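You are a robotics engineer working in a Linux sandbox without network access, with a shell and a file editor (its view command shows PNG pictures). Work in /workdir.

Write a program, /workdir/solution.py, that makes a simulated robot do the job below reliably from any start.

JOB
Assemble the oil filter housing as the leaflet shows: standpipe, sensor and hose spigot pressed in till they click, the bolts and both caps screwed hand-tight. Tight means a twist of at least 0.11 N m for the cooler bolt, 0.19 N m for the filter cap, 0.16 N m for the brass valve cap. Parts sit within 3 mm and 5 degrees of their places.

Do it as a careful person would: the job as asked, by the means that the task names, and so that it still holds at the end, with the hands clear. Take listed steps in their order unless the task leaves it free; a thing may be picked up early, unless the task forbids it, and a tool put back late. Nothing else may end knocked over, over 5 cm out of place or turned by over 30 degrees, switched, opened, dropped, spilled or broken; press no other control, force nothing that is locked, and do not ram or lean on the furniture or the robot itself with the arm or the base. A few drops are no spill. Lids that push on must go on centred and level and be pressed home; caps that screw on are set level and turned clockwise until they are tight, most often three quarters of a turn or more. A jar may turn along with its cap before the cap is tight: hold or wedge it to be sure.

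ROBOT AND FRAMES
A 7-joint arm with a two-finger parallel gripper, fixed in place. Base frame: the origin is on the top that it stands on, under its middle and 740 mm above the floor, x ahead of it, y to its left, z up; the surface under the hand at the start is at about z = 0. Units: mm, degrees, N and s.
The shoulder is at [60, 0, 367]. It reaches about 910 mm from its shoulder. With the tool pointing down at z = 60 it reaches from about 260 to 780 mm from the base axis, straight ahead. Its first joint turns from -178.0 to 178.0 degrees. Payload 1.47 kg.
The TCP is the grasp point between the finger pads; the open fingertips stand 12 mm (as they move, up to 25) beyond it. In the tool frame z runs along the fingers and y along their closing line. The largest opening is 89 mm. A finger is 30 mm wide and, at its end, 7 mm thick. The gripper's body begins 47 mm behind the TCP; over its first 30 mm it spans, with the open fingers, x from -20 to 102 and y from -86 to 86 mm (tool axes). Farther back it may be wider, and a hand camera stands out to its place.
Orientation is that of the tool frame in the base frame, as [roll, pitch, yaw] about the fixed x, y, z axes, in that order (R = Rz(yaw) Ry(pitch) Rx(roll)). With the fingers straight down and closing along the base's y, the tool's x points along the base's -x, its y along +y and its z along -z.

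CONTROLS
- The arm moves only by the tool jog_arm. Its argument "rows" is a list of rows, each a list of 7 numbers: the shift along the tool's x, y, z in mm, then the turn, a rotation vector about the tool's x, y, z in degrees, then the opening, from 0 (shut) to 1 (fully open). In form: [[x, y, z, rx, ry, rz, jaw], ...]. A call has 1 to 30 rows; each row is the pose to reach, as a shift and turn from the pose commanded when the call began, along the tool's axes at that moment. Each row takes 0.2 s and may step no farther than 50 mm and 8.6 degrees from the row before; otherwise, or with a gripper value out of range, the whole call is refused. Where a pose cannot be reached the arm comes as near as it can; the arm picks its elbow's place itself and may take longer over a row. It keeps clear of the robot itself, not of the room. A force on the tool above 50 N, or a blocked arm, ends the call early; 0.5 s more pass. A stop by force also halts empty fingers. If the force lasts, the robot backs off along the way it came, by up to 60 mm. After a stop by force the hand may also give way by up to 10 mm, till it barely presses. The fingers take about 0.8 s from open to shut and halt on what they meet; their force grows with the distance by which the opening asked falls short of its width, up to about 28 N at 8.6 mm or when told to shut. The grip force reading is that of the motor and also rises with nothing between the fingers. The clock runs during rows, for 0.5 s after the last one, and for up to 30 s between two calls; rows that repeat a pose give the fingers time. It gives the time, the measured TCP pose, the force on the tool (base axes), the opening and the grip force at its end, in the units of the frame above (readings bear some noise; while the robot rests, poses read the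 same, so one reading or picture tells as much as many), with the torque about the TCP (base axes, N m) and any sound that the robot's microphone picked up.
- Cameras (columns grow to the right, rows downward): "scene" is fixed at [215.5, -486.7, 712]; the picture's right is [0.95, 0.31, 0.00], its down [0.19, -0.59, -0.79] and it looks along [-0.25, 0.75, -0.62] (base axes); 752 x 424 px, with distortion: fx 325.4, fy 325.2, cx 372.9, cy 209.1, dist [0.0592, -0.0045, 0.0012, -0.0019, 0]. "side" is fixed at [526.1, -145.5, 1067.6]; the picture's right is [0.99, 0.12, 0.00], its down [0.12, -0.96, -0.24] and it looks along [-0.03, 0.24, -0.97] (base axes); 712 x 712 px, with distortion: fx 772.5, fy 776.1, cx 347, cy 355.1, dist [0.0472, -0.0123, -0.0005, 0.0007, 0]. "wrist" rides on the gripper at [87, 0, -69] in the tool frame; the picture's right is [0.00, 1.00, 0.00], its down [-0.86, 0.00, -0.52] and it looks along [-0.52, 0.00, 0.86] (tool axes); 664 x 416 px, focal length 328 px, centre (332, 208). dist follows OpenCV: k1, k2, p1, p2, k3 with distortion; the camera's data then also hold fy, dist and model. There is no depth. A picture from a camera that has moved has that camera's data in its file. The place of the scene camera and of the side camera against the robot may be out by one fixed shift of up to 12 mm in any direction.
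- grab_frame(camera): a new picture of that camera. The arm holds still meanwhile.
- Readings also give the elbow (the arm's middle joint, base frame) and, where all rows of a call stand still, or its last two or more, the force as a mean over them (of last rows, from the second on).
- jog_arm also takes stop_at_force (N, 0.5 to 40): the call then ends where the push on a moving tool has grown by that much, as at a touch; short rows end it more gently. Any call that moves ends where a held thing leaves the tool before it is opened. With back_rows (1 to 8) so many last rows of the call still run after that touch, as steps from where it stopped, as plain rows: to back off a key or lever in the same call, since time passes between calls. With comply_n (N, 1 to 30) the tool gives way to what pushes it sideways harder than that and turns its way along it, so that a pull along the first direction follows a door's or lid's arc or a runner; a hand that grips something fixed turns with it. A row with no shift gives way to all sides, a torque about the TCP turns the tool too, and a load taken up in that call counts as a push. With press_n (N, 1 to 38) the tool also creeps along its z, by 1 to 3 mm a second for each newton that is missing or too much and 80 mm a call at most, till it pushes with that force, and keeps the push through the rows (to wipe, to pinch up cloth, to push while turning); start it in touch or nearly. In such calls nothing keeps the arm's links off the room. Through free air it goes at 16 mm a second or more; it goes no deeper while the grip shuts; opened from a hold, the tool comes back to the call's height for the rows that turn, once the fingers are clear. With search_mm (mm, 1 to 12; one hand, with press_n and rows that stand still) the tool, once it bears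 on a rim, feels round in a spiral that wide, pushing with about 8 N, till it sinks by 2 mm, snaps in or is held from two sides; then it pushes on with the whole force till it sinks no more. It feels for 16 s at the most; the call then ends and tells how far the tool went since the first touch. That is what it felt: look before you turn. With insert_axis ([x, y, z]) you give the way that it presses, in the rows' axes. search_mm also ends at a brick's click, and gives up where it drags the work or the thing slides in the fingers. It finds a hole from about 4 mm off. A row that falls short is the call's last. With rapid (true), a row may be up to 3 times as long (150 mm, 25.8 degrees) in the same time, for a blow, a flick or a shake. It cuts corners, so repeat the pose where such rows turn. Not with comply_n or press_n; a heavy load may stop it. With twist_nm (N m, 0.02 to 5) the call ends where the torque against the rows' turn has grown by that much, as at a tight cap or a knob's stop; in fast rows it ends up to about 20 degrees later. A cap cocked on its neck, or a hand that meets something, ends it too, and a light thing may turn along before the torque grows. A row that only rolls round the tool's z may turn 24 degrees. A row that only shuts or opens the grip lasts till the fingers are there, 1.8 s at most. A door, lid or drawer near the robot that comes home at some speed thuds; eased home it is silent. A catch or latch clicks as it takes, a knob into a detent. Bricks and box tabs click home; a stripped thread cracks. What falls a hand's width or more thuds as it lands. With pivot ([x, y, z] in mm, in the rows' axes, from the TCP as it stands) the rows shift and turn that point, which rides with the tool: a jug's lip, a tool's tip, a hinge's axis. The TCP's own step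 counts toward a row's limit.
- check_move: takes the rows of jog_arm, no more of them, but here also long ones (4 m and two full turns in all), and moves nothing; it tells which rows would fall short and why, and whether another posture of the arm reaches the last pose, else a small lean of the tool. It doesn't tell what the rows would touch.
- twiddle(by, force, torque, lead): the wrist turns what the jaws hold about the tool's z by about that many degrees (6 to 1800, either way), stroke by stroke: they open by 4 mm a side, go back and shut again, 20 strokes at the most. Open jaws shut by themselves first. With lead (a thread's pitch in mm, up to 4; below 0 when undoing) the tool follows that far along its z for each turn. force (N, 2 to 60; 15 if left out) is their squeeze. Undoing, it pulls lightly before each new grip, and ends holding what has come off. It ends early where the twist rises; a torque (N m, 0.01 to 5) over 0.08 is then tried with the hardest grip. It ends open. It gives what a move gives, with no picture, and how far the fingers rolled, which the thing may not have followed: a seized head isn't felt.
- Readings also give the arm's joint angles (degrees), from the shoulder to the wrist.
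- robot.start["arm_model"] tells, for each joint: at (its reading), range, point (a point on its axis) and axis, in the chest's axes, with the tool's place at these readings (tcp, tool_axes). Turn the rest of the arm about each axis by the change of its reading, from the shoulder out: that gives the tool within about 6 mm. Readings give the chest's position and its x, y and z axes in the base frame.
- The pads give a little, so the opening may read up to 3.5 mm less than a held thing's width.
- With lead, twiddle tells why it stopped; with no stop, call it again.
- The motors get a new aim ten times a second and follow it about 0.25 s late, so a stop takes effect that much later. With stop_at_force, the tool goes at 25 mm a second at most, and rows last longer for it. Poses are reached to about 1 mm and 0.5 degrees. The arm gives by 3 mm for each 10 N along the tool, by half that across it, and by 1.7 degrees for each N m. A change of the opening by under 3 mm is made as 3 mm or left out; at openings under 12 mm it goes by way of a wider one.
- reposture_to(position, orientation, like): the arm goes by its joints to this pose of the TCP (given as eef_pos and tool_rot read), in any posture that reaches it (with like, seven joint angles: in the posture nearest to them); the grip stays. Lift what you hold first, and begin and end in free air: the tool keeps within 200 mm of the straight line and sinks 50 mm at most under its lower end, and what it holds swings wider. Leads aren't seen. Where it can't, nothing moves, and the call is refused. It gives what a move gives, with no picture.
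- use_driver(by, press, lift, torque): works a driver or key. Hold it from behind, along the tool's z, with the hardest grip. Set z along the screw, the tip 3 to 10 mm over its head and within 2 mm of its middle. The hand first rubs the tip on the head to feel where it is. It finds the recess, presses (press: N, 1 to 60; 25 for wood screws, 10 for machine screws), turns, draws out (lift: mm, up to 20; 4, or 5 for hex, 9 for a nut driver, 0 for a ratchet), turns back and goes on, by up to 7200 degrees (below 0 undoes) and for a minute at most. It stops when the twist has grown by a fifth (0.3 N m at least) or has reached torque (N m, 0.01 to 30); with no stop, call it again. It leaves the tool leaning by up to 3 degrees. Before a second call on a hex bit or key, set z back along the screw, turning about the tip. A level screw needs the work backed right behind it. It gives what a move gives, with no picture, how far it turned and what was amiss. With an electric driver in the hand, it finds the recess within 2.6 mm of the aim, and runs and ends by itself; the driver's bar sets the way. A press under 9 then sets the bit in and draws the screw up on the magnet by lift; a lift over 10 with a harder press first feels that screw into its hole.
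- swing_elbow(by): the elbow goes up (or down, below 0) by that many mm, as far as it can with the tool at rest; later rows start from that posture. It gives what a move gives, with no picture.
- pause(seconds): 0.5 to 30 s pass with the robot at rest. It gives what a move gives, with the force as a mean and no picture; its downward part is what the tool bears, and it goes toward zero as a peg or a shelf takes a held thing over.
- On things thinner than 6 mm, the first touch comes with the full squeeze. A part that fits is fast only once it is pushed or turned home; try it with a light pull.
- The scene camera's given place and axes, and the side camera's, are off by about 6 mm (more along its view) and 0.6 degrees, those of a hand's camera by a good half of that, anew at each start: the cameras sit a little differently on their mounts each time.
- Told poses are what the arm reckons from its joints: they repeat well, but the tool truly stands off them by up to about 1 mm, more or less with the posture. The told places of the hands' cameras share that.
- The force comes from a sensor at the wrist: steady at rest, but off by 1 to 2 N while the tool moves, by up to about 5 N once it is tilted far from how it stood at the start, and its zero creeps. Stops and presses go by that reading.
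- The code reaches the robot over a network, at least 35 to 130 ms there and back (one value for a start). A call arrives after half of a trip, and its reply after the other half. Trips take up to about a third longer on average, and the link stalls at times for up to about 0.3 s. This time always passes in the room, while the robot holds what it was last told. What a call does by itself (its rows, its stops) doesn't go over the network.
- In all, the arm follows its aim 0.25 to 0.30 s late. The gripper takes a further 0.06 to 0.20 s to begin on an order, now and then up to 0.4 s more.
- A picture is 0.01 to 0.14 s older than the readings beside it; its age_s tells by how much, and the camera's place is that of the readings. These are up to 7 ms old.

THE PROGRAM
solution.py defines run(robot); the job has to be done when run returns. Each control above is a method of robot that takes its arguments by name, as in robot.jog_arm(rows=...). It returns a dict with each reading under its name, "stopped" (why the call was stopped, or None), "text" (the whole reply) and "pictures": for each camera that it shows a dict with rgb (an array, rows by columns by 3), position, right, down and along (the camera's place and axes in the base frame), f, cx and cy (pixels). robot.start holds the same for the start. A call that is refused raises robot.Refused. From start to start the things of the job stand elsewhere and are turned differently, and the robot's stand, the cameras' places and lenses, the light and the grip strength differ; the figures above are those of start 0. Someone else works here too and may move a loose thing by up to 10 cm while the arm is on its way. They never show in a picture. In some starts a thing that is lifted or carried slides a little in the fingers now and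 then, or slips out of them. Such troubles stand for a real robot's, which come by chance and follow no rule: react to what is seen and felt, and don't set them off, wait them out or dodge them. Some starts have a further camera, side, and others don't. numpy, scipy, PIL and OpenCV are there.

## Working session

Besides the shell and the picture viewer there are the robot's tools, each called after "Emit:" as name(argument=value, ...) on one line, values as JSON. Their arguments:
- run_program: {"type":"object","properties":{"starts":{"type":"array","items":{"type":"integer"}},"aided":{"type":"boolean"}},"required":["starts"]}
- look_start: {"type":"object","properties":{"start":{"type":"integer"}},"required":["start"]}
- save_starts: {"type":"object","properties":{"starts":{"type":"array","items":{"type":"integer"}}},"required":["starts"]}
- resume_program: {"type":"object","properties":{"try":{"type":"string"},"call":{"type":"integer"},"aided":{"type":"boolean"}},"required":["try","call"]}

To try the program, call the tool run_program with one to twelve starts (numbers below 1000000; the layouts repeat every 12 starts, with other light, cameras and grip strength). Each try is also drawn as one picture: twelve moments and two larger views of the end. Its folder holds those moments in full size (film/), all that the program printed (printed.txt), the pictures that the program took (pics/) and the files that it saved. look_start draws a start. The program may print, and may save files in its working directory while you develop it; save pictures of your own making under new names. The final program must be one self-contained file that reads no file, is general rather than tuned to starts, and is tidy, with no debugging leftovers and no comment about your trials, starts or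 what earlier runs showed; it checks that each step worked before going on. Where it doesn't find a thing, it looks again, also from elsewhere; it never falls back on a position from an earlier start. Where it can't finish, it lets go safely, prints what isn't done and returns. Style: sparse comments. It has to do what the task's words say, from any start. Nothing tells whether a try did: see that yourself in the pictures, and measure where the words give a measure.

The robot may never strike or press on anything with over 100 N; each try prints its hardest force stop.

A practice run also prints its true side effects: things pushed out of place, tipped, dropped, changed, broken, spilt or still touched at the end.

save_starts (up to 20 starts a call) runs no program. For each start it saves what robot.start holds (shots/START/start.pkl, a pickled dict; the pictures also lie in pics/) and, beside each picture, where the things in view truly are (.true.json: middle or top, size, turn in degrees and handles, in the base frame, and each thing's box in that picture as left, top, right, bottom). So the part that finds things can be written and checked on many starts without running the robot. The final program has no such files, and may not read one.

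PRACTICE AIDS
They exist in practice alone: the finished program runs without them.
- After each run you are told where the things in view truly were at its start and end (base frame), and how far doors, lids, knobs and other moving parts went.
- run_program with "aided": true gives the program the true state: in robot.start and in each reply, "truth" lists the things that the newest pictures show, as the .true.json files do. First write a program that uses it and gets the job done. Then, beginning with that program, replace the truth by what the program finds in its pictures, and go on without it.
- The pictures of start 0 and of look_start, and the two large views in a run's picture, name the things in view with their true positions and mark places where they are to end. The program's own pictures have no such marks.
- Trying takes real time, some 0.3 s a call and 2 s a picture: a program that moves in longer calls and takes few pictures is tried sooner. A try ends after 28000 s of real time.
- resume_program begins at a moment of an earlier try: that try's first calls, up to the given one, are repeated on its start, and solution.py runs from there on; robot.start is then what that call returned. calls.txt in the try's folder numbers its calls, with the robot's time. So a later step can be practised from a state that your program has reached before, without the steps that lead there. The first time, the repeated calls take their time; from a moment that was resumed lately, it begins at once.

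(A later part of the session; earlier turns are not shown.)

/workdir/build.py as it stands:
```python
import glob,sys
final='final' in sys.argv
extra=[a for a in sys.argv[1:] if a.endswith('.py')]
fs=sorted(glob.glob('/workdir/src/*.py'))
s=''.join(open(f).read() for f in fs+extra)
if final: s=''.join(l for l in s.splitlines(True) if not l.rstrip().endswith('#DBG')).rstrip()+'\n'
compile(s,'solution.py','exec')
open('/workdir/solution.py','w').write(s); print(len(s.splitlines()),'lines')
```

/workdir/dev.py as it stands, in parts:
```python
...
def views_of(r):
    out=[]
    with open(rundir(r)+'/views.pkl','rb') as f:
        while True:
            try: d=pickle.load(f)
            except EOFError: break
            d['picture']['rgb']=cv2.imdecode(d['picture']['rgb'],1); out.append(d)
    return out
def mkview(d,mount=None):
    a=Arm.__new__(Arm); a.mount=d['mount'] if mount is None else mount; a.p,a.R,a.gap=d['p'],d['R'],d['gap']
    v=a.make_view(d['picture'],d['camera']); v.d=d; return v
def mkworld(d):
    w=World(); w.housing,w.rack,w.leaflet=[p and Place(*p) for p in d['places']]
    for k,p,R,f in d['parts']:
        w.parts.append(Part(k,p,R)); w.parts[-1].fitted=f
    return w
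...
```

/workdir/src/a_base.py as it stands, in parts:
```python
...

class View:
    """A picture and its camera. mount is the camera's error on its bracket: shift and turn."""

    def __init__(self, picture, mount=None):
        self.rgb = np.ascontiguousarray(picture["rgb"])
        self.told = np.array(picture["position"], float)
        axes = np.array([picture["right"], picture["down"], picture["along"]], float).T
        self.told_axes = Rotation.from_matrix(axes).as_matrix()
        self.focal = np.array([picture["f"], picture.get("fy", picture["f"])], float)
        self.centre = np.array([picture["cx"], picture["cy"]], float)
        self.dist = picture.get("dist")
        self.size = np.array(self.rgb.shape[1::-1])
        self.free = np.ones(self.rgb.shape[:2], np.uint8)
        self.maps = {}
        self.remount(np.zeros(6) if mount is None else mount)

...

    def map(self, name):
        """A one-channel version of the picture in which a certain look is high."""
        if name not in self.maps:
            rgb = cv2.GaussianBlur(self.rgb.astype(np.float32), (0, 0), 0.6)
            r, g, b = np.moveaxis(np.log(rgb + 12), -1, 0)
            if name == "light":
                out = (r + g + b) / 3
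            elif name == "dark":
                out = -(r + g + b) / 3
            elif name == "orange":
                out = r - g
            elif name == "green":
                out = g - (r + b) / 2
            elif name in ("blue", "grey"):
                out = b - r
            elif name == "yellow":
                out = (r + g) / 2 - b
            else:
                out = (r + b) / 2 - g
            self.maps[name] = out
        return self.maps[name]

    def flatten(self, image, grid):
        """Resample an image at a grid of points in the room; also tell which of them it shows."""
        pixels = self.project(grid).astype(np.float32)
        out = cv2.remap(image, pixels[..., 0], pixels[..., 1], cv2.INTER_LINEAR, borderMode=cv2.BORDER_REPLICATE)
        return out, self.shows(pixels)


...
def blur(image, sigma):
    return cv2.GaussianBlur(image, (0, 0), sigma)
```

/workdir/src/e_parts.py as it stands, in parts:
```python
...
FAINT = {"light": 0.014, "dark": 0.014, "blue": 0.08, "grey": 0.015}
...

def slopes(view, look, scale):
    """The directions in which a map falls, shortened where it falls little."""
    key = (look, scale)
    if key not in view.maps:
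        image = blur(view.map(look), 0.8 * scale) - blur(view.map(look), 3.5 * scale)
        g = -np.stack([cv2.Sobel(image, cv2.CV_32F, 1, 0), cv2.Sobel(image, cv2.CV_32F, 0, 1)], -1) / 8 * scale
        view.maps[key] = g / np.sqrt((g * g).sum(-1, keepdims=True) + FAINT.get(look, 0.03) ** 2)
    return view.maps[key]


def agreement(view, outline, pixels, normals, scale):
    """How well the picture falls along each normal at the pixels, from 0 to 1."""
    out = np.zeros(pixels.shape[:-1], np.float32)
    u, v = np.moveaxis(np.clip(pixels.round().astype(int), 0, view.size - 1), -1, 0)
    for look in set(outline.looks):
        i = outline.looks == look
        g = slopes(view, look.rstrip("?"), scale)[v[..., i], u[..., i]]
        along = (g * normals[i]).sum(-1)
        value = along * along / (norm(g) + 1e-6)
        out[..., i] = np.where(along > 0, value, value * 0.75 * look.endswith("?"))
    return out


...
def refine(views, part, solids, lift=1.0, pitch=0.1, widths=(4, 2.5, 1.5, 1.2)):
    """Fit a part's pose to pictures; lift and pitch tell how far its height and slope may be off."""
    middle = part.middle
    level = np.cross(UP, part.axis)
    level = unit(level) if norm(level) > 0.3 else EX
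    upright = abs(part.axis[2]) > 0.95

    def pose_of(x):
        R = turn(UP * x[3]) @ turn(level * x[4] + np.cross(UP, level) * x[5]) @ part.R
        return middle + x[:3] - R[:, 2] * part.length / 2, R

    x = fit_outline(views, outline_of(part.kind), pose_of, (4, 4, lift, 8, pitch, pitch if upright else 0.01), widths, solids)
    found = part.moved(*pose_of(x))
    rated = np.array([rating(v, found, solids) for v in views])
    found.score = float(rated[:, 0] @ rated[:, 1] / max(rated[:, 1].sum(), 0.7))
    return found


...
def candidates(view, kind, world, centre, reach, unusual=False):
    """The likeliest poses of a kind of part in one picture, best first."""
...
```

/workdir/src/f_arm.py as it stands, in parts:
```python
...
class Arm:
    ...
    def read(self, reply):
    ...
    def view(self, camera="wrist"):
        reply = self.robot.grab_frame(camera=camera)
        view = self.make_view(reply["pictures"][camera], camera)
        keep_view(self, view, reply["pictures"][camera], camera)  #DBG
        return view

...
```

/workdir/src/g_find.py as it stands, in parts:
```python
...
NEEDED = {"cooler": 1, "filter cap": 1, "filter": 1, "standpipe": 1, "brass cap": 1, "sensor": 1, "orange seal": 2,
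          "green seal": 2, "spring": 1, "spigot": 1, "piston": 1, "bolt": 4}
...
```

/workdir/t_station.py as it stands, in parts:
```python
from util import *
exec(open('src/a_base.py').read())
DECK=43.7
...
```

```bash
cd /workdir; cat src/d_vision.py dev.py; for s in 25 29; do tail -5 runs/012_start$s/printed.txt; tail -5 runs/012_start$s/trace.txt; tail -3 runs/012_start$s/calls.txt; done
```

```text
# ---------------------------------------------------------------- fitting outlines to pictures

class Outline:
    """Points on a thing's edges in its own frame, with the edges' directions and the way out.

    Across each edge the picture map named in looks falls outward; a name with "?" may also rise.
    """

    def __init__(self, points, tangents, outward, looks):
        self.points = np.asarray(points, float)
        self.tangents = np.broadcast_to(tangents, self.points.shape)
        self.outward = np.broadcast_to(outward, self.points.shape)
        self.looks = np.broadcast_to(np.asarray(looks, "U8"), len(self.points))

    def __add__(self, other):
        return Outline(*(np.concatenate([getattr(self, k), getattr(other, k)])
                         for k in ("points", "tangents", "outward", "looks")))

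    def __len__(self):
        return len(self.points)

    def only(self, keep):
        return Outline(self.points[keep], self.tangents[keep], self.outward[keep], self.looks[keep])

    def seen(self, view, pos, R):
        """Pixels and outward normals in the picture."""
        points = self.points @ R.T + pos
        pixels = view.project(points)
        t = unit(view.project(points + self.tangents @ R.T * 0.3) - pixels)
        normals = np.column_stack([t[:, 1], -t[:, 0]])
        out = view.project(points + self.outward @ R.T * 0.3) - pixels
        return pixels, normals * np.where((normals * out).sum(1) < 0, -1, 1)[:, None]


def join(outlines):
    return sum(outlines[1:], outlines[0])


def circle(centre, radius, look, count=24):
    out = ring(count)
    return Outline(np.asarray(centre) + out * radius, np.cross(UP, out), out, look)


def segment(a, b, outward, look, count):
    a, b = np.asarray(a, float), np.asarray(b, float)
    return Outline(a + ((np.arange(count) + 0.5) / count)[:, None] * (b - a), unit(b - a), outward, look)


def rectangle(low, high, z, look, inset=10.0, spacing=8.0):
    (x0, y0), (x1, y1) = low, high
    nx, ny = int((x1 - x0) / spacing), int((y1 - y0) / spacing)
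    return join([segment((x0 + inset, y, z), (x1 - inset, y, z), s * EY, look, nx) for y, s in ((y0, -1), (y1, 1))]
                + [segment((x, y0 + inset, z), (x, y1 - inset, z), s * EX, look, ny) for x, s in ((x0, -1), (x1, 1))])


def steps_across(view, outline, pixels, normals, width):
    """The fall of each point's map over one pixel, at offsets along its normal."""
    offsets = np.linspace(-width, width, 2 * int(np.ceil(width * 3)) + 1)
    falls = np.zeros((len(pixels), len(offsets)))
    for look in set(outline.looks):
        i = outline.looks == look
        at = (pixels[i, None] + offsets[:, None] * normals[i, None]).astype(np.float32)
        half = (0.6 * normals[i, None]).astype(np.float32)
        image = view.map(look.rstrip("?"))
        inner, outer = (map_coordinates(image, np.moveaxis((at + s * half)[..., ::-1], -1, 0), order=1, mode="nearest")
                        for s in (-1, 1))
        falls[i] = np.abs(inner - outer) if look.endswith("?") else inner - outer
    return offsets, falls


def find_edges(view, outline, pos, R, width):
    """The picture's edge next to each point: pixels, normals and weights from 0 to 1."""
    pixels, normals = outline.seen(view, pos, R)
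    offsets, falls = steps_across(view, outline, pixels, normals, width)
    j = (falls * (1 - 0.4 * (offsets / width) ** 2)).argmax(1)
    rows, k = np.arange(len(j)), np.clip(j, 1, len(offsets) - 2)
    near = np.clip(k[:, None] + np.arange(-3, 4), 0, len(offsets) - 1)
    share = np.maximum(falls[rows[:, None], near] - 0.6 * falls[rows, k, None], 0) + 1e-9
    shift = (share * offsets[near]).sum(1) / share.sum(1)
    weight = np.clip((falls[rows, k] - 0.015) / 0.06, 0, 1) * (j == k)
    return pixels + shift[:, None] * normals, normals, weight


def visible(view, outline, pos, R, solids):
    points = outline.points @ R.T + pos
    keep = view.shows(view.project(points))
    if keep.any() and solids:
        keep[keep] = ~hidden(points[keep], view.eye, solids)
    return outline.only(keep)


def fit_outline(views, outline_for, pose_of, spread, widths, solids=()):
    """Fit the numbers x of pose_of(x) so that the outline lies on the pictures' edges.

    x starts at zero, and spread tells how far each number may be off.
    """
    x = np.zeros(len(spread))
    spread = np.asarray(spread, float)
    for width in widths:
        pos, R = pose_of(x)
        marks = []
        for view in views:
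            outline = visible(view, outline_for(view, pos, R), pos, R, solids)
            if len(outline):
                marks.append((view, outline.points, *find_edges(view, outline, pos, R, width)))
        if not marks:
            break

        def misses(x):
            pos, R = pose_of(x)
            return np.concatenate([((v.project(p @ R.T + pos) - e) * n).sum(1) for v, p, e, n, _ in marks])

        weight = np.concatenate([m[4] for m in marks])
        miss = misses(x)
        J = np.column_stack([(misses(x + d) - miss) / 0.01 for d in np.eye(len(x)) * 0.01])
        move = np.zeros(len(x))
        for scale in (width, width / 2, width / 3, width / 4):
            w = weight / (1 + ((miss + J @ move) / max(scale, 0.5)) ** 2) / max(width / 2, 1.0) ** 2
            move = -np.linalg.solve(J.T @ (J * w[:, None]) + np.diag(spread ** -2), J.T @ (w * miss) + x / spread ** 2)
        x = x + move
    return x


def support(view, outline, pos, R, solids=(), width=1.0, full=0.08):
    """How well the picture bears out the visible outline, from 0 to 1, and the share that is visible."""
    shown = visible(view, outline, pos, R, solids)
    if len(shown) < 6:
        return 0.0, 0.0
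    _, falls = steps_across(view, shown, *shown.seen(view, pos, R), width)
    return float(np.clip(falls.max(1) / full, 0, 1).mean()), len(shown) / len(outline)


def level_pose(pos, R):
    """pose_of for a shift and a turn about the vertical."""
    return lambda x: (pos + x[:3], turn(UP * x[3]) @ R)


def best_shift(view, outline, pos, R, reach, solids=()):
    """The level shift within reach that lays the outline best on the picture's edges."""
    outline = visible(view, outline, pos, R, solids)
    if len(outline) < 6:
        return np.zeros(3)
    step = max(0.8, reach / 12)
    shifts = level_grid((-reach, -reach), (reach + 0.1, reach + 0.1), step, 0).reshape(-1, 3)
    _, normals = outline.seen(view, pos, R)
    pixels = view.project((outline.points @ R.T + pos)[None] + shifts[:, None])
    half = normals * max(1.0, step * view.focal[0] / norm(pos - view.eye))
    total = np.zeros(len(shifts))
    for look in set(outline.looks):
        i = outline.looks == look
        image = view.map(look.rstrip("?"))
        inner, outer = (cv2.remap(image, (pixels[:, i] + s * half[i]).astype(np.float32), None, cv2.INTER_LINEAR,
                                  borderMode=cv2.BORDER_REPLICATE) for s in (-1, 1))
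        total += np.tanh((np.abs(inner - outer) if look.endswith("?") else inner - outer) / 0.2).sum(1)
    return shifts[total.argmax()]


# ---------------------------------------------------------------- housing, rack and leaflet

def spots(view, look, grid, radius, full=0.15):
    """How much each point of a level grid looks like a spot of that size."""
    size = radius / (grid[0, 1, 0] - grid[0, 0, 0])
    image, seen = view.flatten(view.map(look), grid)
    return np.clip((blur(image, size * 0.6) - blur(image, size * 2)) / full, -0.5, 1) * seen


def find_pattern(marks, grid, yaws):
    """The place at which the maps are highest at their points, and its score."""
    step = grid[0, 1, 0] - grid[0, 0, 0]
    pad, (h, w) = int(280 / step), grid.shape[:2]
    marks = [(np.pad(image, pad), np.array(points, float)[:, :2]) for image, points in marks]
    best = (-1e9, None)
    for yaw in yaws:
        total = np.zeros((h, w), np.float32)
        for image, points in marks:
            for u, v in np.round(points @ turn(UP * yaw)[:2, :2].T / step).astype(int) + pad:
                total += image[v:v + h, u:u + w]
        i = np.unravel_index(total.argmax(), total.shape)
        if total[i] > best[0]:
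            best = (float(total[i]), Place(grid[i][:2], yaw))
    return best


def spot_rack(view):
    grid = level_grid((-850, -900), (980, 900), 4, 36)
    marks = [(spots(view, look, grid, radius, 0.25), RACK_SEATS[kind]) for kind, look, radius in
             (("orange seal", "orange", 10), ("green seal", "green", 9), ("spring", "blue", 7), ("brass cap", "yellow", 14))]
    score, place = find_pattern(marks, grid, range(0, 360, 3))
    return score / 6, place


def spot_housing(view, guess):
    grid = level_grid(guess.origin - 220, guess.origin + 220, 2, DECK)
    ports = sum((HOLES[k] for k in ("orange seal", "green seal", "sensor", "spigot")), [])
    marks = [(spots(view, "dark", grid, 9, 0.25), ports), (spots(view, "dark", grid, 5, 0.25), HOLES["bolt"]),
             (spots(view, "light", grid, 22, 0.1) / 2, [(0, 0), (10, -50), (-50, -55), (-100, 0), (0, 25), (55, 0)])]
    score, place = find_pattern(marks, grid, guess.yaw + np.arange(-40, 40, 1.5))
    return score / 13, place


def housing_outline():
    holes = [circle((x, y, DECK), r, "dark", 32 if r > 8 else 20) for x, y, r in sum(HOLES.values(), [])]
    return join(holes + [circle((*BORE, DECK), 7.4, "dark")])


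def register(view, outline, place, reach, yaws, solids):
    """The pose near a place at which a level outline lies best on one picture: quality, position, rotation."""
    middle, found = outline.points.mean(0), []
    for yaw in yaws:
        R = turn(UP * (place.yaw + yaw))
        pos = place.at(middle) - R @ middle
        pose_of = level_pose(pos + best_shift(view, outline, pos, R, reach, solids), R)
        pos, R = pose_of(fit_outline([view], lambda *_: outline, pose_of, (5, 5, 5, 3), (4, 2.5, 1.5, 1.2), solids))
        quality, share = support(view, outline, pos, R, solids)
        found.append((quality * min(1.0, share / 0.4), pos, R))
    return max(found, key=lambda f: f[0])


def calibrate(views, housing, solids):
    """Fit the hand camera's mount and the housing's place together to several pictures of the holes."""
    outline, mount = housing_outline(), np.zeros(6)
    for reach, yaws in ((14, (0, -2, 2)), (3, (0,))):
        marks = []
        for view in views:
            view.remount(mount)
            quality, pos, R = register(view, outline, housing, reach, yaws, solids)
            if quality > 0.93:
                shown = visible(view, outline, pos, R, solids)
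                marks.append((view, shown.points, *find_edges(view, shown, pos, R, 1.2)))
        if len(marks) < 3:
            raise Failed("the housing's holes are not seen")

        def misses(x):
            place, drifts = Place(housing.origin + x[6:9], housing.yaw + x[9]), x[10:].reshape(-1, 3)
            out = [x[:3] / 4, x[3:6] / 0.4, x[8:9] / 0.5, x[10:] / 0.35]
            for (view, points, edges, normals, weight), drift in zip(marks, drifts):
                view.remount(x[:6])
                out.append(((view.project(place.at(points) + drift) - edges) * normals).sum(1) * weight)
            return np.concatenate(out)

        x = least_squares(misses, np.zeros(10 + 3 * len(marks)), max_nfev=12).x
        say("calibration", x[:10], len(marks), round(np.std(misses(x)), 2), round(np.std(x[10:]), 2))  #DBG
        mount, housing = x[:6], Place(housing.origin[:2] + x[6:8], housing.yaw + x[9])
    return mount, housing


def rack_outline():
    holes = [(x, 52, 4.3) for x in (0, 54, 108, 162)] + [(54, 104, 6.3), (108, 104, 8.3), (0, 156, 7.3)]
    return (join([circle((x, y, RACK_TOP), r, "dark") for x, y, r in holes])
            + rectangle((-27, -27), (189, 183), RACK_TOP - 1, "yellow", spacing=12))


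def fit_rack(views, rack, solids, reach=16):
    """The rack's place from a near guess, and how well the pictures bear it out."""
    outline = rack_outline()
    view = max(views, key=lambda v: len(visible(v, outline, rack.origin, rack.R, solids)) / norm(v.eye - rack.origin) ** 0.3)
    best = (-1.0, rack)
    for yaw in rack.yaw + np.array([0, -3, 3]):
        R = turn(UP * yaw)
        pos = rack.at([81, 78, 0]) - R @ (81, 78, 0)
        pose_of = level_pose(pos + best_shift(view, outline, pos, R, reach, solids), R)
        pos, R = pose_of(fit_outline(views, lambda *_: outline, pose_of, (5, 5, 0.3, 3), (5, 3, 2, 1.5), solids))
        holes = outline.only(outline.looks == "dark")
        quality = support(view, holes, pos, R, solids)[0]
        if quality > best[0]:
            best = (quality, Place(pos[:2], yaw_of(R[:, 0])))
    return best


def leaflet_outline():
    w, up = LEAFLET[0] / 2, turn(-EX * LEAFLET_LEAN) @ UP
    return join([segment((-w, 0, 1), (w, 0, 1), -EY, "light", 24)]
                + [segment((s * w, 0, 1), s * w * EX + up * 170, s * EX, "light", 10) for s in (-1, 1)])


def find_leaflet(views, housing, solids):
    """The middle of the leaflet's foot and its yaw, or None."""
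    outline = leaflet_outline()
    shifts = housing.at(level_grid((-330, 70), (200, 330), 6, 0).reshape(-1, 3))
    best = (0.0, None)
    for yaw in housing.yaw + np.arange(-30, 31, 2):
        R = turn(UP * yaw)
        total, count = np.zeros((len(shifts), len(outline))), np.zeros((len(shifts), len(outline)))
        for view in views:
            inner, outer = (view.project(shifts[:, None] + (outline.points + s * 5 * outline.outward) @ R.T)
                            for s in (-1, 1))
            seen = view.shows(inner) & view.shows(outer)
            a, b = (cv2.remap(view.map("light"), p.astype(np.float32), None, cv2.INTER_LINEAR) for p in (inner, outer))
            total += np.clip((a - b) / 0.4, -0.3, 1) * seen
            count += seen
        score = (total / (count + 0.3)).mean(1)
        if score.max() > best[0]:
            best = (float(score.max()), Place(shifts[score.argmax()][:2], yaw))
    print("leaflet score", round(best[0], 2))  #DBG
    if best[0] < 0.45:
        return None
    pose_of = level_pose(best[1].origin, best[1].R)
    pos, R = pose_of(fit_outline(views, lambda *_: outline, pose_of, (6, 6, 0.3, 2), (5, 3), solids))
    return Place(pos[:2], yaw_of(R[:, 0]))
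import glob,pickle,time,os,json,sys
for _f in sorted(glob.glob('/workdir/src/[a-x]*.py')): exec(compile(open(_f).read(),_f,'exec'))
from util import mosaic,gam,truth,load,rackpose
np.set_printoptions(precision=2,suppress=True,linewidth=170)
def say(*a): print(*a)
def rundir(r): return glob.glob(f'/workdir/runs/{int(r):03d}_*')[0] if str(r).isdigit() else r
def views_of(r):
    out=[]
    with open(rundir(r)+'/views.pkl','rb') as f:
        while True:
            try: d=pickle.load(f)
            except EOFError: break
            d['picture']['rgb']=cv2.imdecode(d['picture']['rgb'],1); out.append(d)
    return out
def mkview(d,mount=None):
    a=Arm.__new__(Arm); a.mount=d['mount'] if mount is None else mount; a.p,a.R,a.gap=d['p'],d['R'],d['gap']
    v=a.make_view(d['picture'],d['camera']); v.d=d; return v
def mkworld(d):
    w=World(); w.housing,w.rack,w.leaflet=[p and Place(*p) for p in d['places']]
    for k,p,R,f in d['parts']:
        w.parts.append(Part(k,p,R)); w.parts[-1].fitted=f
    return w
def crop(view,centre,size=120,scale=3,marks=(),g=.75):
    c=view.project(centre); M=np.array([[scale,0,scale*(size/2-c[0])],[0,scale,scale*(size/2-c[1])]])
    im=gam(cv2.warpAffine(view.rgb[:,:,::-1].copy(),M,(int(size*scale),)*2,flags=cv2.INTER_CUBIC),g)
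    for px,col in marks:
        for u in px@M[:,:2].T+M[:,2]: cv2.circle(im,(int(u[0]*8),int(u[1]*8)),6,col,-1,cv2.LINE_AA,3)
    return im
SURVEY={int(r.split('start')[1]):r for r in sorted(glob.glob('/workdir/runs/009_*')+glob.glob('/workdir/runs/010_*'))}
def grid_of(ims,n):
    ims=list(ims)+[np.zeros_like(ims[0])]*(-len(ims)%n)
    return np.vstack([np.hstack(ims[i:i+n]) for i in range(0,len(ims),n)])
def label(im,t):
    cv2.putText(im,str(t),(3,14),0,.45,(0,255,255),1,cv2.LINE_AA); return im
[18] found spigot 0.87 3 [ 108.44 -328.15   11.35]
[18] found bolt 0.87 3 [  88.   -437.98    7.22]
[18] found bolt 0.85 2 [ 189.56 -670.54    9.13]
[18] found green seal 0.89 4 [ 263.07 -613.25   33.93]
[22] examined green seal 0.87 0.9 [ 263.13 -667.14   32.47]
21 55.9 repostu dev 1 {} p [ 216.6 -664.9  140. ] F [ 0.3  0.2 -0.1] M [-0.02, 0.05, -0.03] gap 88.8 0.0  
22 picture 9 wrist
## examined green seal 0.87 0.9 [ 263.13 -667.14   32.47]
23 61.9 repostu dev 1 {} p [  27.  -664.8  122.1] F [0.7 0.4 0. ] M [-0.06, 0.1, -0.03] gap 88.8 0.0  
24 picture 10 wrist
22 55.9 s grab_frame
23 61.9 s reposture_to
24 62.0 s grab_frame
[21] found bolt 0.91 2 [549.78 425.71   8.84]
[21] found bolt 0.88 4 [511.95 134.52   6.85]
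[21] found filter cap 0.88 3 [223.23 377.67  30.61]
[21] found bolt 0.88 5 [472.46 415.07   8.87]
[25] examined spring 0.87 0.0 [678.31 300.52  28.19]
22 48.5 repostu dev 2 {} p [639.1 275.9 137.1] F [-0.2 -0.1  0.6] M [-0.01, -0.02, 0.0] gap 88.8 0.0  
23 picture 8 wrist
24 51.4 repostu dev 1 {} p [651.4 262.6 136.7] F [0.3 0.5 0.4] M [-0.09, 0.05, 0.0] gap 88.8 0.1  
25 picture 9 wrist
## examined spring 0.87 0.0 [678.31 300.52  28.19]
23 48.6 s grab_frame
24 51.4 s reposture_to
25 51.6 s grab_frame
```

```bash
cd /workdir; ls -la runs/012_start25 runs/012_start29 runs/012_start24; cat runs/012_start29/printed.txt | tail -30; free -m; nproc; cat t_det.py t_plan.py t_why.py util.py
```

```text
runs/012_start24:
total 12004
drwxr-xr-x  4 agent agent     4096 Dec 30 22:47 .
drwxr-xr-x 35 agent agent     4096 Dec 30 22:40 ..
-rw-r--r--  1 agent agent     1687 Jan  1  1970 calls.txt
drwxr-xr-x  2 agent agent     4096 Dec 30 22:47 film
-rw-r--r--  1 agent agent  1317963 Jan  1  1970 film.png
drwxr-xr-x  2 agent agent     4096 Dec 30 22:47 pics
-rw-r--r--  1 agent agent     1415 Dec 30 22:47 printed.txt
-rw-r--r--  1 agent agent    96786 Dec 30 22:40 solution.py
-rw-r--r--  1 agent agent     6822 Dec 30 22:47 trace.txt
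-rw-r--r--  1 agent agent 10837393 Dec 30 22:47 views.pkl

runs/012_start25:
total 5012
drwxr-xr-x  4 agent agent    4096 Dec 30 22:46 .
drwxr-xr-x 35 agent agent    4096 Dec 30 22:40 ..
-rw-r--r--  1 agent agent     513 Jan  1  1970 calls.txt
drwxr-xr-x  2 agent agent    4096 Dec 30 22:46 film
-rw-r--r--  1 agent agent 1181187 Jan  1  1970 film.png
drwxr-xr-x  2 agent agent    4096 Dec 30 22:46 pics
-rw-r--r--  1 agent agent     896 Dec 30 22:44 printed.txt
-rw-r--r--  1 agent agent   96786 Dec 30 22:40 solution.py
-rw-r--r--  1 agent agent    2410 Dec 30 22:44 trace.txt
-rw-r--r--  1 agent agent 3820962 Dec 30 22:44 views.pkl

runs/012_start29:
total 5568
drwxr-xr-x  4 agent agent    4096 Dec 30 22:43 .
drwxr-xr-x 35 agent agent    4096 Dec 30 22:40 ..
-rw-r--r--  1 agent agent     540 Jan  1  1970 calls.txt
drwxr-xr-x  2 agent agent    4096 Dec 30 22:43 film
-rw-r--r--  1 agent agent 1231922 Jan  1  1970 film.png
drwxr-xr-x  2 agent agent    4096 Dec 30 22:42 pics
-rw-r--r--  1 agent agent     911 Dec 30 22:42 printed.txt
-rw-r--r--  1 agent agent   96786 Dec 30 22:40 solution.py
-rw-r--r--  1 agent agent    2563 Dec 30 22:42 trace.txt
-rw-r--r--  1 agent agent 4340603 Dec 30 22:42 views.pkl
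leaflet score 0.66
[19] calibration [ 2.64  0.84 -3.04  0.03 -0.18 -0.2   1.58 -1.29  0.08  0.16] 5 0.26 0.15
[19] calibration [ 2.65  0.84 -3.04  0.03 -0.18 -0.19  0.   -0.    0.08 -0.  ] 5 0.26 0.15
[21] station [355.34 284.66   0.  ] 0.03996724693719029 rack 1.0
[21] found standpipe 0.87 2 [497.63  87.52  12.79]
[21] found orange seal 0.92 5 [517.   197.01  33.32]
[21] found orange seal 0.91 4 [571.2  197.03  33.35]
[21] found green seal 0.92 3 [624.88 197.07  33.95]
[21] found green seal 0.92 1 [678.72 196.56  33.  ]
[21] found spigot 0.9 5 [396.68 132.15  11.39]
[21] found piston 0.92 5 [517.06 300.8   34.93]
[21] found bolt 0.88 4 [291.65 128.54   7.92]
[21] found bolt 0.91 2 [549.78 425.71   8.84]
[21] found bolt 0.88 4 [511.95 134.52   6.85]
[21] found filter cap 0.88 3 [223.23 377.67  30.61]
[21] found bolt 0.88 5 [472.46 415.07   8.87]
[25] examined spring 0.87 0.0 [678.31 300.52  28.19]
               total        used        free      shared  buff/cache   available
Mem:            3984         339        3438          13         427        3645
Swap:              0           0           0
2
exec(open('/workdir/dev.py').read())
NAMES={'cooler bolt':'bolt','white standpipe':'standpipe','oil pressure sensor':'sensor','filter cap':'filter cap','oil filter':'filter','new oil cooler':'cooler','large orange seal':'orange seal','small green seal':'green seal','valve piston':'piston','valve spring':'spring','brass valve cap':'brass cap'}
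CAL=pickle.load(open('/workdir/v/cal.pkl','rb'))
def setup(s):
    D=views_of(SURVEY[s]); w=mkworld(D[-1]); w.parts=[]
    T=D[0]['truth']; o=[t for t in T if t['name']=='valve piston'][0]
    w.rack=Place(np.array(o['centre'][:2])-(turn(UP*o['yaw'])@(0,104,0))[:2],o['yaw'])
    m,p,y=CAL[s]; w.housing=Place(p,y)
    return D,w,[mkview(d,m) for d in D]
def draw(v,part,size=None,px=190):
    o=outline_of(part.kind)(v,part.pos,part.R); p,_=o.seen(v,part.pos,part.R)
    size=size or max(part.length,2*part.radius)*1.5*328/((part.middle-v.eye)@v.axes[:,2])
    return cv2.resize(crop(v,part.middle,size,px/size,[(p,(0,255,0))]),(px,px))
def main(s):
    D,w,V=setup(s); ims=[]; line=f'== {s}\n'
    for kind in SIGNS:
        t0=time.time(); C=[]
        for i,v in list(enumerate(V))[7:]:
            if i>=15 and kind not in ('filter cap',): continue
            C+=[(c,i) for c in candidates(v,kind,w,w.housing.origin,560,most=8 if kind=='bolt' else 2)]
        C.sort(key=lambda c:-c[0].score); keep=[]
        for c,i in C:
            if all(norm(c.middle-k.middle)>max(c.length/2,c.radius*2) for k,_ in keep): keep.append((c,i))
        T=[np.array(t['centre']) for t in D[10]['truth'] if NAMES.get(t['name'])==kind]
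        n=max(len(T),1)
        line+=f'{kind}: '+' '.join(f'{c.score:.2f}/{int(min([norm(c.middle-t) for t in T]+[999]))}' for c,i in keep[:n+1])+'; '
        for c,i in keep[:n]: w.parts.append(c)
    pickle.dump([(p.kind,p.pos,p.R,p.score) for p in w.parts],open(f'v/det{s}.pkl','wb'))
    return line
if __name__=='__main__':
    from multiprocessing import Pool
    cv2.setNumThreads(1)
    for l in Pool(2).imap(main,[int(a) for a in sys.argv[1:]] or sorted(SURVEY)): print(l)
exec(open('/workdir/t_det.py').read().split("if __name__")[0])
class FakeArm: q=np.array([20,0,0,110,0,70,0.])
D=views_of(glob.glob('runs/011_start16')[0]); w=mkworld(D[-1]); pl=Planner(FakeArm,w)
w.parts.append(Part('piston',w.rack.at((0,104,21)),np.eye(3)))
for kind in ('orange seal','green seal','cooler','bolt','sensor','spigot','standpipe','piston','spring','brass cap','filter','filter cap'):
    for seat in seats_of(w,kind):
        part=w.loose(kind)[0]; t0=time.time(); m=pl.pick(part,seat); print(kind,m is not None,round(time.time()-t0,1))
        w.parts.remove(part); seat.part.fitted=True; w.parts.append(seat.part)
def why(pl,part,seat,leans=(55,62,69,76,83,90,98,-25,-35,-45,-55)):
    w=pl.world; solids=w.solids([part]); free=seat.rim+1.2-seat.part.pos[2]
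    floor=w.floor(part.pos+part.axis*np.mean(GRIPPED[part.kind][:2]))
    lying=abs(part.axis[2])<.7
    if lying: part.R=frame(part.axis,UP)
    spins=(np.array([0,180])+np.array([[0],[12],[-12],[25],[-25]])).ravel() if lying else np.arange(0,360,15)
    print(part.kind,'at',w.housing.local(part.middle),'base',part.middle,'yaw',round(yaw_of(part.axis)-w.housing.yaw),'rise',round(90-angle(part.axis,UP)),'floor',floor)
    for lean in leans:
        G=grips(part,floor,(free-seat.least,free),[lean]); row=[]
        for g in G[:7]:
            p,R=g.tool_poses(part,spins); room=hand_clearance(p,R,hand_balls(g.width+6),solids); a=room>.7
            b=np.isfinite(pose_costs(p[a],R[a],solids)).sum() if a.any() else 0
            p,R,c=pl.placings(g,seat,solids,np.arange(0,360,15)); c=np.isfinite(c); d=np.isfinite(pose_costs(p[c],R[c],solids)).sum() if c.any() else 0
            row.append(f'{g.cost:.1f}:{a.sum()}({room.max():.0f})/{b}|{c.sum()}/{d}')
        print('  ',lean,' '.join(row))
import numpy as np, cv2, json, pickle
from scipy.spatial.transform import Rotation as Rot
def load(s): return pickle.load(open(f'/workdir/shots/{s}/start.pkl','rb'))
def loadpic(path):
    p=json.load(open(path.replace('.png','.json'))); p['rgb']=cv2.imread(path)[:,:,::-1].copy(); return p
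def K(p): return np.array([[p['f'],0,p['cx']],[0,p.get('fy',p['f']),p['cy']],[0,0,1.]])
def Rc(p): return np.array([p['right'],p['down'],p['along']],float).T
def ray(p,uv):
    uv=np.asarray(uv,float).reshape(-1,1,2)
    n=cv2.undistortPoints(uv,K(p),np.array(p.get('dist',[0]*5),float)).reshape(-1,2)
    d=np.c_[n,np.ones(len(n))]@Rc(p).T
    return d/np.linalg.norm(d,axis=1,keepdims=True)
def onz(p,uv,z=0):
    d=ray(p,uv); o=np.array(p['position'],float)
    return o+d*((z-o[2])/d[:,2])[:,None]
def proj(p,X):
    X=(np.asarray(X,float).reshape(-1,3)-np.array(p['position']))@Rc(p)
    return cv2.projectPoints(X,np.zeros(3),np.zeros(3),K(p),np.array(p.get('dist',[0]*5),float))[0].reshape(-1,2)
def tri(obs):
    A=np.zeros((3,3));b=np.zeros(3)
    for p,uv in obs:
        d=ray(p,uv)[0];M=np.eye(3)-np.outer(d,d);A+=M;b+=M@np.array(p['position'])
    X=np.linalg.solve(A,b)
    return X
def rect(p,o,ex,ey,xr,yr,s=2.,grid=20,lab=True):
    xs=np.arange(xr[0],xr[1],1/s); ys=np.arange(yr[0],yr[1],1/s)
    X,Y=np.meshgrid(xs,ys); P=np.asarray(o,float)+X[...,None]*np.asarray(ex,float)+Y[...,None]*np.asarray(ey,float)
    uv=proj(p,P.reshape(-1,3)).reshape(*X.shape,2).astype(np.float32)
    im=cv2.remap(p['rgb'][:,:,::-1].copy(),uv[...,0],uv[...,1],cv2.INTER_CUBIC)
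    if grid:
        ov=im.copy()
        for x in range(int(np.ceil(xr[0]/grid))*grid,int(xr[1]),grid):
            u=int(round((x-xr[0])*s)); cv2.line(ov,(u,0),(u,im.shape[0]),(0,255,0),1)
            if lab: cv2.putText(im,str(x),(u+1,10),0,.35,(0,0,255),1);cv2.putText(ov,str(x),(u+1,10),0,.35,(0,0,255),1)
        for y in range(int(np.ceil(yr[0]/grid))*grid,int(yr[1]),grid):
            v=int(round((y-yr[0])*s)); cv2.line(ov,(0,v),(im.shape[1],v),(0,255,0),1)
            if lab: cv2.putText(im,str(y),(1,v-1),0,.35,(0,0,255),1);cv2.putText(ov,str(y),(1,v-1),0,.35,(0,0,255),1)
        im=cv2.addWeighted(im,.75,ov,.25,0)
    return im
def pose(r): return np.array(r['eef_pos']),Rot.from_euler('xyz',r['tool_rot'],degrees=True).as_matrix()
def mosaic(ims,n):
    H=max(i.shape[0] for i in ims);W=max(i.shape[1] for i in ims); out=[]
    for i in ims:
        c=np.zeros((H,W,3),np.uint8);c[:i.shape[0],:i.shape[1]]=i;out.append(c)
    while len(out)%n: out.append(np.zeros((H,W,3),np.uint8))
    return np.vstack([np.hstack(out[i:i+n]) for i in range(0,len(out),n)])
def gam(im,g=.6): return (255*(im/255.)**g).astype(np.uint8)
np.set_printoptions(precision=2,suppress=True,linewidth=200)
def cam(p,c):
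    q=dict(p); R=Rc(p); q['position']=np.array(p['position'])+R@c[:3]; R=R@Rot.from_rotvec(c[3:6],degrees=True).as_matrix()
    q['right'],q['down'],q['along']=R.T; return q
def dirv(a): return np.array([np.cos(np.radians(a)),np.sin(np.radians(a)),0])
import glob,os
def truth(s):
    seen={}
    for f in sorted(glob.glob(f'/workdir/shots/{s}/pics/*.true.json')):
        for t in json.load(open(f))['things']: seen[(t['name'],tuple(t['centre']))]=t
    return [t for k,t in sorted(seen.items())]
def rackpose(s):
    T=truth(s); g=lambda n:np.array([t['centre'] for t in T if t['name']==n])[:,:2]
    d=(g('valve spring')-g('valve piston'))[0]; a=np.degrees(np.arctan2(d[1],d[0]))
    return np.r_[g('valve piston')[0],0]-104*dirv(a+90),a
SHOTS=sorted(int(x) for x in os.listdir('/workdir/shots'))
```

```bash
cd /workdir; export OMP_NUM_THREADS=1; cat > /tmp/t1.py <<'E'
exec(open('/workdir/dev.py').read())
import resource
for s in (29,25):
    D=views_of(f'/workdir/runs/012_start{s}'); w=mkworld(D[-1])
    for d in D[-2:]:
        v=mkview(d)
        for kind in NEEDED:
            if sum(p.kind==kind for p in w.parts)<NEEDED[kind]:
                t0=time.time(); c=candidates(v,kind,w,w.housing.origin,640); print(s,kind,len(c),round(time.time()-t0,2),resource.getrusage(0).ru_maxrss//1024)
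E
python3 /tmp/t1.py; cat /sys/fs/cgroup/memory.max /sys/fs/cgroup/memory.events 2>/dev/null; dmesg 2>/dev/null | tail
```

```text
29 cooler 3 0.4 123
29 filter 0 0.01 130
29 brass cap 1 0.06 132
29 sensor 1 0.16 144
29 spring 1 0.06 160
29 cooler 5 0.52 160
29 filter 0 0.01 160
29 brass cap 2 0.07 160
29 sensor 2 0.24 160
29 spring 3 0.08 165
25 cooler 3 0.6 165
25 filter cap 3 0.95 165
25 brass cap 1 0.04 165
25 spring 0 0.06 166
25 bolt 14 0.83 168
25 cooler 2 0.29 168
25 filter cap 1 0.53 168
25 brass cap 0 0.01 168
25 spring 0 0.03 168
25 bolt 14 0.85 168
```

```bash
cd /workdir; python3 - <<'E'
import re
p='src/a_base.py'; s=open(p).read()
old=s[s.index('    def map(self, name):'):s.index('    def flatten(')]
new='''    @functools.lru_cache(maxsize=6)
    def channels(self):
        return cv2.split(np.log(blur(self.rgb.astype(np.float32), 0.6) + 12))

    @functools.lru_cache(maxsize=24)
    def map(self, name):
        """A one-channel version of the picture in which a certain look is high."""
        return sum(np.float32(w) * c for w, c in zip(MIXES[name], self.channels()))

'''
s=s.replace(old,new).replace("        self.maps = {}\n","")
s=s.replace('''class View:''','''# Weights of the logarithms of red, green and blue.
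MIXES = {"light": (1 / 3, 1 / 3, 1 / 3), "dark": (-1 / 3, -1 / 3, -1 / 3), "orange": (1, -1, 0), "green": (-0.5, 1, -0.5),
         "blue": (-1, 0, 1), "grey": (-1, 0, 1), "yellow": (0.5, 0.5, -1), "purple": (0.5, -1, 0.5)}


class View:''')
open(p,'w').write(s)
p='src/e_parts.py'; s=open(p).read()
old=s[s.index('def slopes('):s.index('def agreement(')]
new='''@functools.lru_cache(maxsize=16)
def slopes(view, look, scale):
    """The directions in which a map falls, shortened where it falls little."""
    image = blur(view.map(look), 0.8 * scale) - blur(view.map(look), 3.5 * scale)
    x, y = (cv2.Sobel(image, cv2.CV_32F, *order, scale=-scale / 8) for order in ((1, 0), (0, 1)))
    size = np.sqrt(x * x + y * y + FAINT.get(look, 0.03) ** 2)
    return cv2.merge([x / size, y / size])


'''
s=s.replace(old,new)
s=s.replace("(4, 4, lift, 8, pitch, pitch if upright else 0.01)","(4, 4, 0.02 if upright else lift, 8, pitch, pitch if upright else 0.01)")
open(p,'w').write(s)
E
grep -n "maps" src/*.py *.py | grep -v solution; export OMP_NUM_THREADS=1; python3 /tmp/t1.py | tail -4; python3 build.py x_try.py
```

```text
src/d_vision.py:170:    """The place at which the maps are highest at their points, and its score."""
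25 filter cap 1 0.51 218
25 brass cap 0 0.01 218
25 spring 0 0.03 226
25 bolt 14 0.81 226
2054 lines
```

Emit:
run_program(starts=[17], aided=true)

```text
start 17: the program crashed; ended at 266 s after 199 calls; force stops 1, the hardest at 50 N; side effects: none; picture: runs/013_start17/film.png
truly, at the start (base frame, mm): large orange seal middle [517.0, 197.0, 33.0], turned 0.0 degrees; small green seal middle [625.0, 197.0, 33.0], turned 0.0 degrees; small green seal middle [679.0, 197.0, 33.0], turned 0.0 degrees; large orange seal middle [571.0, 197.0, 33.0], turned 0.0 degrees; new oil cooler middle [-43.0, 356.0, 24.0], turned 145.0 degrees; oil filter middle [361.0, 421.0, 36.0], turned -143.0 degrees; valve piston middle [517.0, 301.0, 35.0], turned 0.0 degrees; valve spring middle [679.0, 301.0, 31.0], turned 0.0 degrees; cooler bolt middle [512.0, 134.0, 7.0], turned 81.0 degrees; cooler bolt middle [291.0, 129.0, 9.0], turned 172.0 degrees; cooler bolt middle [473.0, 415.0, 9.0], turned 97.0 degrees; cooler bolt middle [551.0, 426.0, 9.0], turned -143.0 degrees; white standpipe middle [498.0, 88.0, 13.0], turned -171.0 degrees; filter cap middle [223.0, 378.0, 31.0], turned 144.0 degrees; brass valve cap middle [625.0, 353.0, 48.0], turned 0.0 degrees; oil pressure sensor middle [716.0, 148.0, 11.0], turned 83.0 degrees
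truly, at the end (base frame, mm): small green seal middle [626.0, 198.0, 33.0], turned 4.0 degrees; new oil cooler middle [355.0, 285.0, 69.0], turned 0.0 degrees; oil filter middle [361.0, 421.0, 36.0], turned -143.0 degrees; valve piston middle [517.0, 301.0, 35.0], turned 0.0 degrees; valve spring middle [679.0, 301.0, 31.0], turned 0.0 degrees; cooler bolt middle [512.0, 134.0, 7.0], turned 81.0 degrees; cooler bolt middle [291.0, 129.0, 9.0], turned 172.0 degrees; cooler bolt middle [473.0, 415.0, 9.0], turned 97.0 degrees; cooler bolt middle [551.0, 426.0, 9.0], turned -143.0 degrees; white standpipe middle [498.0, 88.0, 13.0], turned -171.0 degrees; filter cap middle [223.0, 378.0, 31.0], turned 144.0 degrees; brass valve cap middle [625.0, 353.0, 48.0], turned 0.0 degrees; oil pressure sensor middle [716.0, 148.0, 11.0], turned 83.0 degrees; hose spigot middle [397.0, 132.0, 12.0], turned 8.0 degrees; housing parts holder middle [598.0, 275.0, 13.0], turned 0.0 degrees
8  0.5]
[117] in hand [-0.24 -0.01  0.79  0.09] (0.8368322253227234, 0.1864406779661017)
[117] housing shift [ 0.53  0.17  0.06 -0.01] (0.993006993006993, 0.5035211267605634)
[122] insert green seal stopped in row 8: the force on the tool changed by as much as was asked; the commanded pose now lies on the row's line, as far along as the tool got foot [ 32.75 -18.44  41.7 ] F [ 0.3 -0.1 -0.2] gap 12.4
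[127] TRUTH [([32.0, -19.8, 48.0], 0, [41.0, 55.0])]
[131] touch stopped in row 6: the force on the tool changed by as much as was asked; the commanded pose now lies on the row's line, as far along as the tool got tip z 55.22486757270877 [-0.1  0.   1. ]
[132] press 5 None tip z 55.22486757270877 [-0.6 -0.7  3.4] 
[133] press 15 None tip z 53.82486757270876 [-4.2 -3.5 13.4] 
[135] TRUTH [([32.0, -19.8, 47.0], 0, [40.0, 54.0])]
[140] refit green seal 0.93 [ 0.77 -0.35  0.  ] 0.0
[140]    -> [678.99 196.73  33.  ] rise 90.0 0.92 2
[143] down None [0.11 0.37 0.3 ] [-0.1 -0.4  0.4]
[144] shut 0.0 22.4 [-0.1 -0.4  0.4] [0. 0. 0.]
[146] lifted 0.0 [-0.9 -0.7  0.1]
[155] in hand [0. 0. 0. 0.] (0.0, 0.0)
[155] housing shift [ 0.61 -0.28  0.3  -0.04] (0.9160962514023283, 0.47183098591549294)
[160] insert green seal None foot [-31.12  19.4   35.  ] F [-0.1 -0.2  0.3] gap 0.0
[165] TRUTH [([32.0, -19.8, 47.0], 0, [40.0, 54.0])]
[170] refit cooler 0.85 [ 0.29 -0.26  0.  ] 0.1
[170]    -> [-44.09 356.3   23.51] rise 89.7 0.9 3
[175] down None [0.14 0.58 0.4 ] [-0.3 -0.4  0.2]
[176] shut 56.8 28.2 [-0.8 -0.3  0.7] [-0.1 -0.4 -0.2]
[178] lifted 56.8 [ 0.  -0.2 -4.2]
[186] in hand [ 0.26 -0.11 -1.77 -1.5 ] (0.7624551057815552, 0.6867469879518072)
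[186] housing shift [ 0.26 -0.01 -0.18 -0.01] (1.0, 0.18309859154929578)
[191] insert cooler None foot [ 0.47  1.03 44.91] F [-2.  -1.6  2.7] gap 56.8
[196] TRUTH [([0.0, 0.2, 69.0], 1, [44.0, 93.0])]
[199] refit bolt 0.89 [-0.13  0.1  -0.04] 0.1
[199]    -> [291.34 128.86   7.83] rise -1.9 0.85 4
Traceback (most recent call last):
  File "solution.py", line 2050, in run
    p=probe(job,'bolt',seat)
  File "solution.py", line 2009, in probe
    grip=job.take(part,seat)
  File "solution.py", line 1925, in take
    raise Failed(f"there is no way to take the {part.kind}")
<run_path>.Failed: there is no way to take the bolt
```

```bash
cd /workdir; cat runs/013_start17/printed.txt | head -90 | cut -c1-220; 
```

```text
leaflet score 0.54
[16] calibration [-0.27 -0.79 -1.63  0.04  0.06 -0.18  0.8   1.52 -0.45  0.2 ] 5 0.24 0.11
[16] calibration [-0.27 -0.78 -1.63  0.05  0.06 -0.19 -0.    0.   -0.45  0.01] 5 0.24 0.11
[18] station [354.96 284.79   0.  ] -0.015076063111198752 rack 1.0
[18] found filter 0.81 5 [360.81 420.9   36.  ]
[18] found spigot 0.88 5 [395.77 132.31  11.35]
[18] found bolt 0.86 5 [472.84 415.05   8.97]
[18] found bolt 0.93 4 [550.81 426.7    7.83]
[18] found bolt 0.85 5 [291.31 128.84   8.05]
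[18] found bolt 0.84 3 [511.53 134.04   6.86]
[18] found filter cap 0.81 5 [224.34 377.33  30.14]
[18] found piston 0.93 5 [516.53 300.22  35.  ]
[18] found orange seal 0.89 3 [516.76 196.43  33.  ]
[18] found orange seal 0.87 3 [571.13 196.41  33.  ]
[18] found brass cap 0.86 3 [624.79 351.56  48.  ]
[18] found green seal 0.91 2 [624.71 196.7   33.  ]
[18] found green seal 0.91 1 [678.49 196.95  33.  ]
[22] examined standpipe 0.83 0.93 [497.37  87.54  11.66]
[28] examined sensor 0.74 0.87 [716.22 147.75  10.19]
[32] examined spring 0.81 0.85 [678.85 300.66  30.5 ]
[39] examined cooler 0.85 0.93 [-44.13 356.38  23.5 ]
[44] refit orange seal 0.92 [ 0.52 -0.09  0.  ] 0.0
[44]    -> [516.99 196.39  33.  ] rise 90.0 0.9 4
[47] down None [0.   0.11 0.22] [-0.4 -0.1  0.5]
[48] shut 13.6 28.3 [ 0.3 -0.1  1.9] [0.2 0.1 0.6]
[50] lifted 13.6 [ 0.3 -0.2 -0.1]
[58] in hand [ 0.98 -0.01  1.03  0.04] (0.6905938386917114, 0.21875)
[58] housing shift [ 0.36  0.01 -0.15  0.03] (1.0, 0.647887323943662)
[60] insert orange seal stopped in row 7: the force on the tool changed by as much as was asked; the commanded pose now lies on the row's line, as far along as the tool got foot [-30.72 -19.64  42.1 ] F [ 1.5  1.1 -1.7] 
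[65] TRUTH [([-32.0, -19.8, 46.0], 0, [39.0, 54.0])]
[69] touch stopped in row 7: the force on the tool changed by as much as was asked; the commanded pose now lies on the row's line, as far along as the tool got tip z 53.32486757270876 [-0.3 -0.2  0.6]
[70] press 5 None tip z 53.22486757270877 [-1.5 -1.7  5.8] 
[71] press 15 stopped in row 10: the force on the tool passed its limit at 50 N (the readings are from after the stop); the commanded pose is now the measured one tip z 50.72486757270877 [-0.5 -0.9  4.2] 
[73] TRUTH [([-32.0, -19.8, 45.0], 0, [38.0, 52.0])]
[77] refit orange seal 0.91 [0.16 0.22 0.  ] 0.0
[77]    -> [571.25 196.51  33.  ] rise 90.0 0.88 4
[83] down None [-0.15 -0.71  0.02] [ 0.1 -0.3  0.4]
[84] shut 14.0 27.8 [0.3 0.  1.7] [0.3 0.1 0.5]
[86] lifted 14.0 [-0.2  0.   0.7]
[91] in hand [ 0.53 -0.03  0.69  0.08] (0.8938546776771545, 0.1875)
[91] housing shift [0.41 0.02 0.08 0.  ] (1.0, 0.6408450704225352)
[96] insert orange seal stopped in row 8: the force on the tool changed by as much as was asked; the commanded pose now lies on the row's line, as far along as the tool got foot [33.03 20.69 41.  ] F [0.4 0.2 0.6] gap 14
[101] TRUTH [([-32.0, -19.8, 45.0], 0, [38.0, 52.0]), ([32.0, 20.2, 47.0], 1, [40.0, 55.0])]
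[105] refit green seal 0.94 [ 0.24 -0.61  0.  ] 0.0
[105]    -> [624.91 196.37  33.  ] rise 90.0 0.92 3
[108] down None [0.09 0.53 0.  ] [-0.1 -0.5  0.2]
[109] shut 12.4 27.9 [ 0.7 -0.2  1.2] [0.2 0.1 0.3]
[111] lifted 12.4 [ 0.4 -0.8  0.5]
[117] in hand [-0.24 -0.01  0.79  0.09] (0.8368322253227234, 0.1864406779661017)
[117] housing shift [ 0.53  0.17  0.06 -0.01] (0.993006993006993, 0.5035211267605634)
[122] insert green seal stopped in row 8: the force on the tool changed by as much as was asked; the commanded pose now lies on the row's line, as far along as the tool got foot [ 32.75 -18.44  41.7 ] F [ 0.3 -0.1 -0.2] 
[127] TRUTH [([32.0, -19.8, 48.0], 0, [41.0, 55.0])]
[131] touch stopped in row 6: the force on the tool changed by as much as was asked; the commanded pose now lies on the row's line, as far along as the tool got tip z 55.22486757270877 [-0.1  0.   1. ]
[132] press 5 None tip z 55.22486757270877 [-0.6 -0.7  3.4] 
[133] press 15 None tip z 53.82486757270876 [-4.2 -3.5 13.4] 
[135] TRUTH [([32.0, -19.8, 47.0], 0, [40.0, 54.0])]
[140] refit green seal 0.93 [ 0.77 -0.35  0.  ] 0.0
[140]    -> [678.99 196.73  33.  ] rise 90.0 0.92 2
[143] down None [0.11 0.37 0.3 ] [-0.1 -0.4  0.4]
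[144] shut 0.0 22.4 [-0.1 -0.4  0.4] [0. 0. 0.]
[146] lifted 0.0 [-0.9 -0.7  0.1]
[155] in hand [0. 0. 0. 0.] (0.0, 0.0)
[155] housing shift [ 0.61 -0.28  0.3  -0.04] (0.9160962514023283, 0.47183098591549294)
[160] insert green seal None foot [-31.12  19.4   35.  ] F [-0.1 -0.2  0.3] gap 0.0
[165] TRUTH [([32.0, -19.8, 47.0], 0, [40.0, 54.0])]
[170] refit cooler 0.85 [ 0.29 -0.26  0.  ] 0.1
[170]    -> [-44.09 356.3   23.51] rise 89.7 0.9 3
[175] down None [0.14 0.58 0.4 ] [-0.3 -0.4  0.2]
[176] shut 56.8 28.2 [-0.8 -0.3  0.7] [-0.1 -0.4 -0.2]
[178] lifted 56.8 [ 0.  -0.2 -4.2]
[186] in hand [ 0.26 -0.11 -1.77 -1.5 ] (0.7624551057815552, 0.6867469879518072)
[186] housing shift [ 0.26 -0.01 -0.18 -0.01] (1.0, 0.18309859154929578)
[191] insert cooler None foot [ 0.47  1.03 44.91] F [-2.  -1.6  2.7] gap 56.8
[196] TRUTH [([0.0, 0.2, 69.0], 1, [44.0, 93.0])]
[199] refit bolt 0.89 [-0.13  0.1  -0.04] 0.1
[199]    -> [291.34 128.86   7.83] rise -1.9 0.85 4
Traceback (most recent call last):
  File "solution.py", line 2050, in run
    p=probe(job,'bolt',seat)
  File "solution.py", line 2009, in probe
    grip=job.take(part,seat)
  File "solution.py", line 1925, in take
    raise Failed(f"there is no way to take the {part.kind}")
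<run_path>.Failed: there is no way to take the bolt
```

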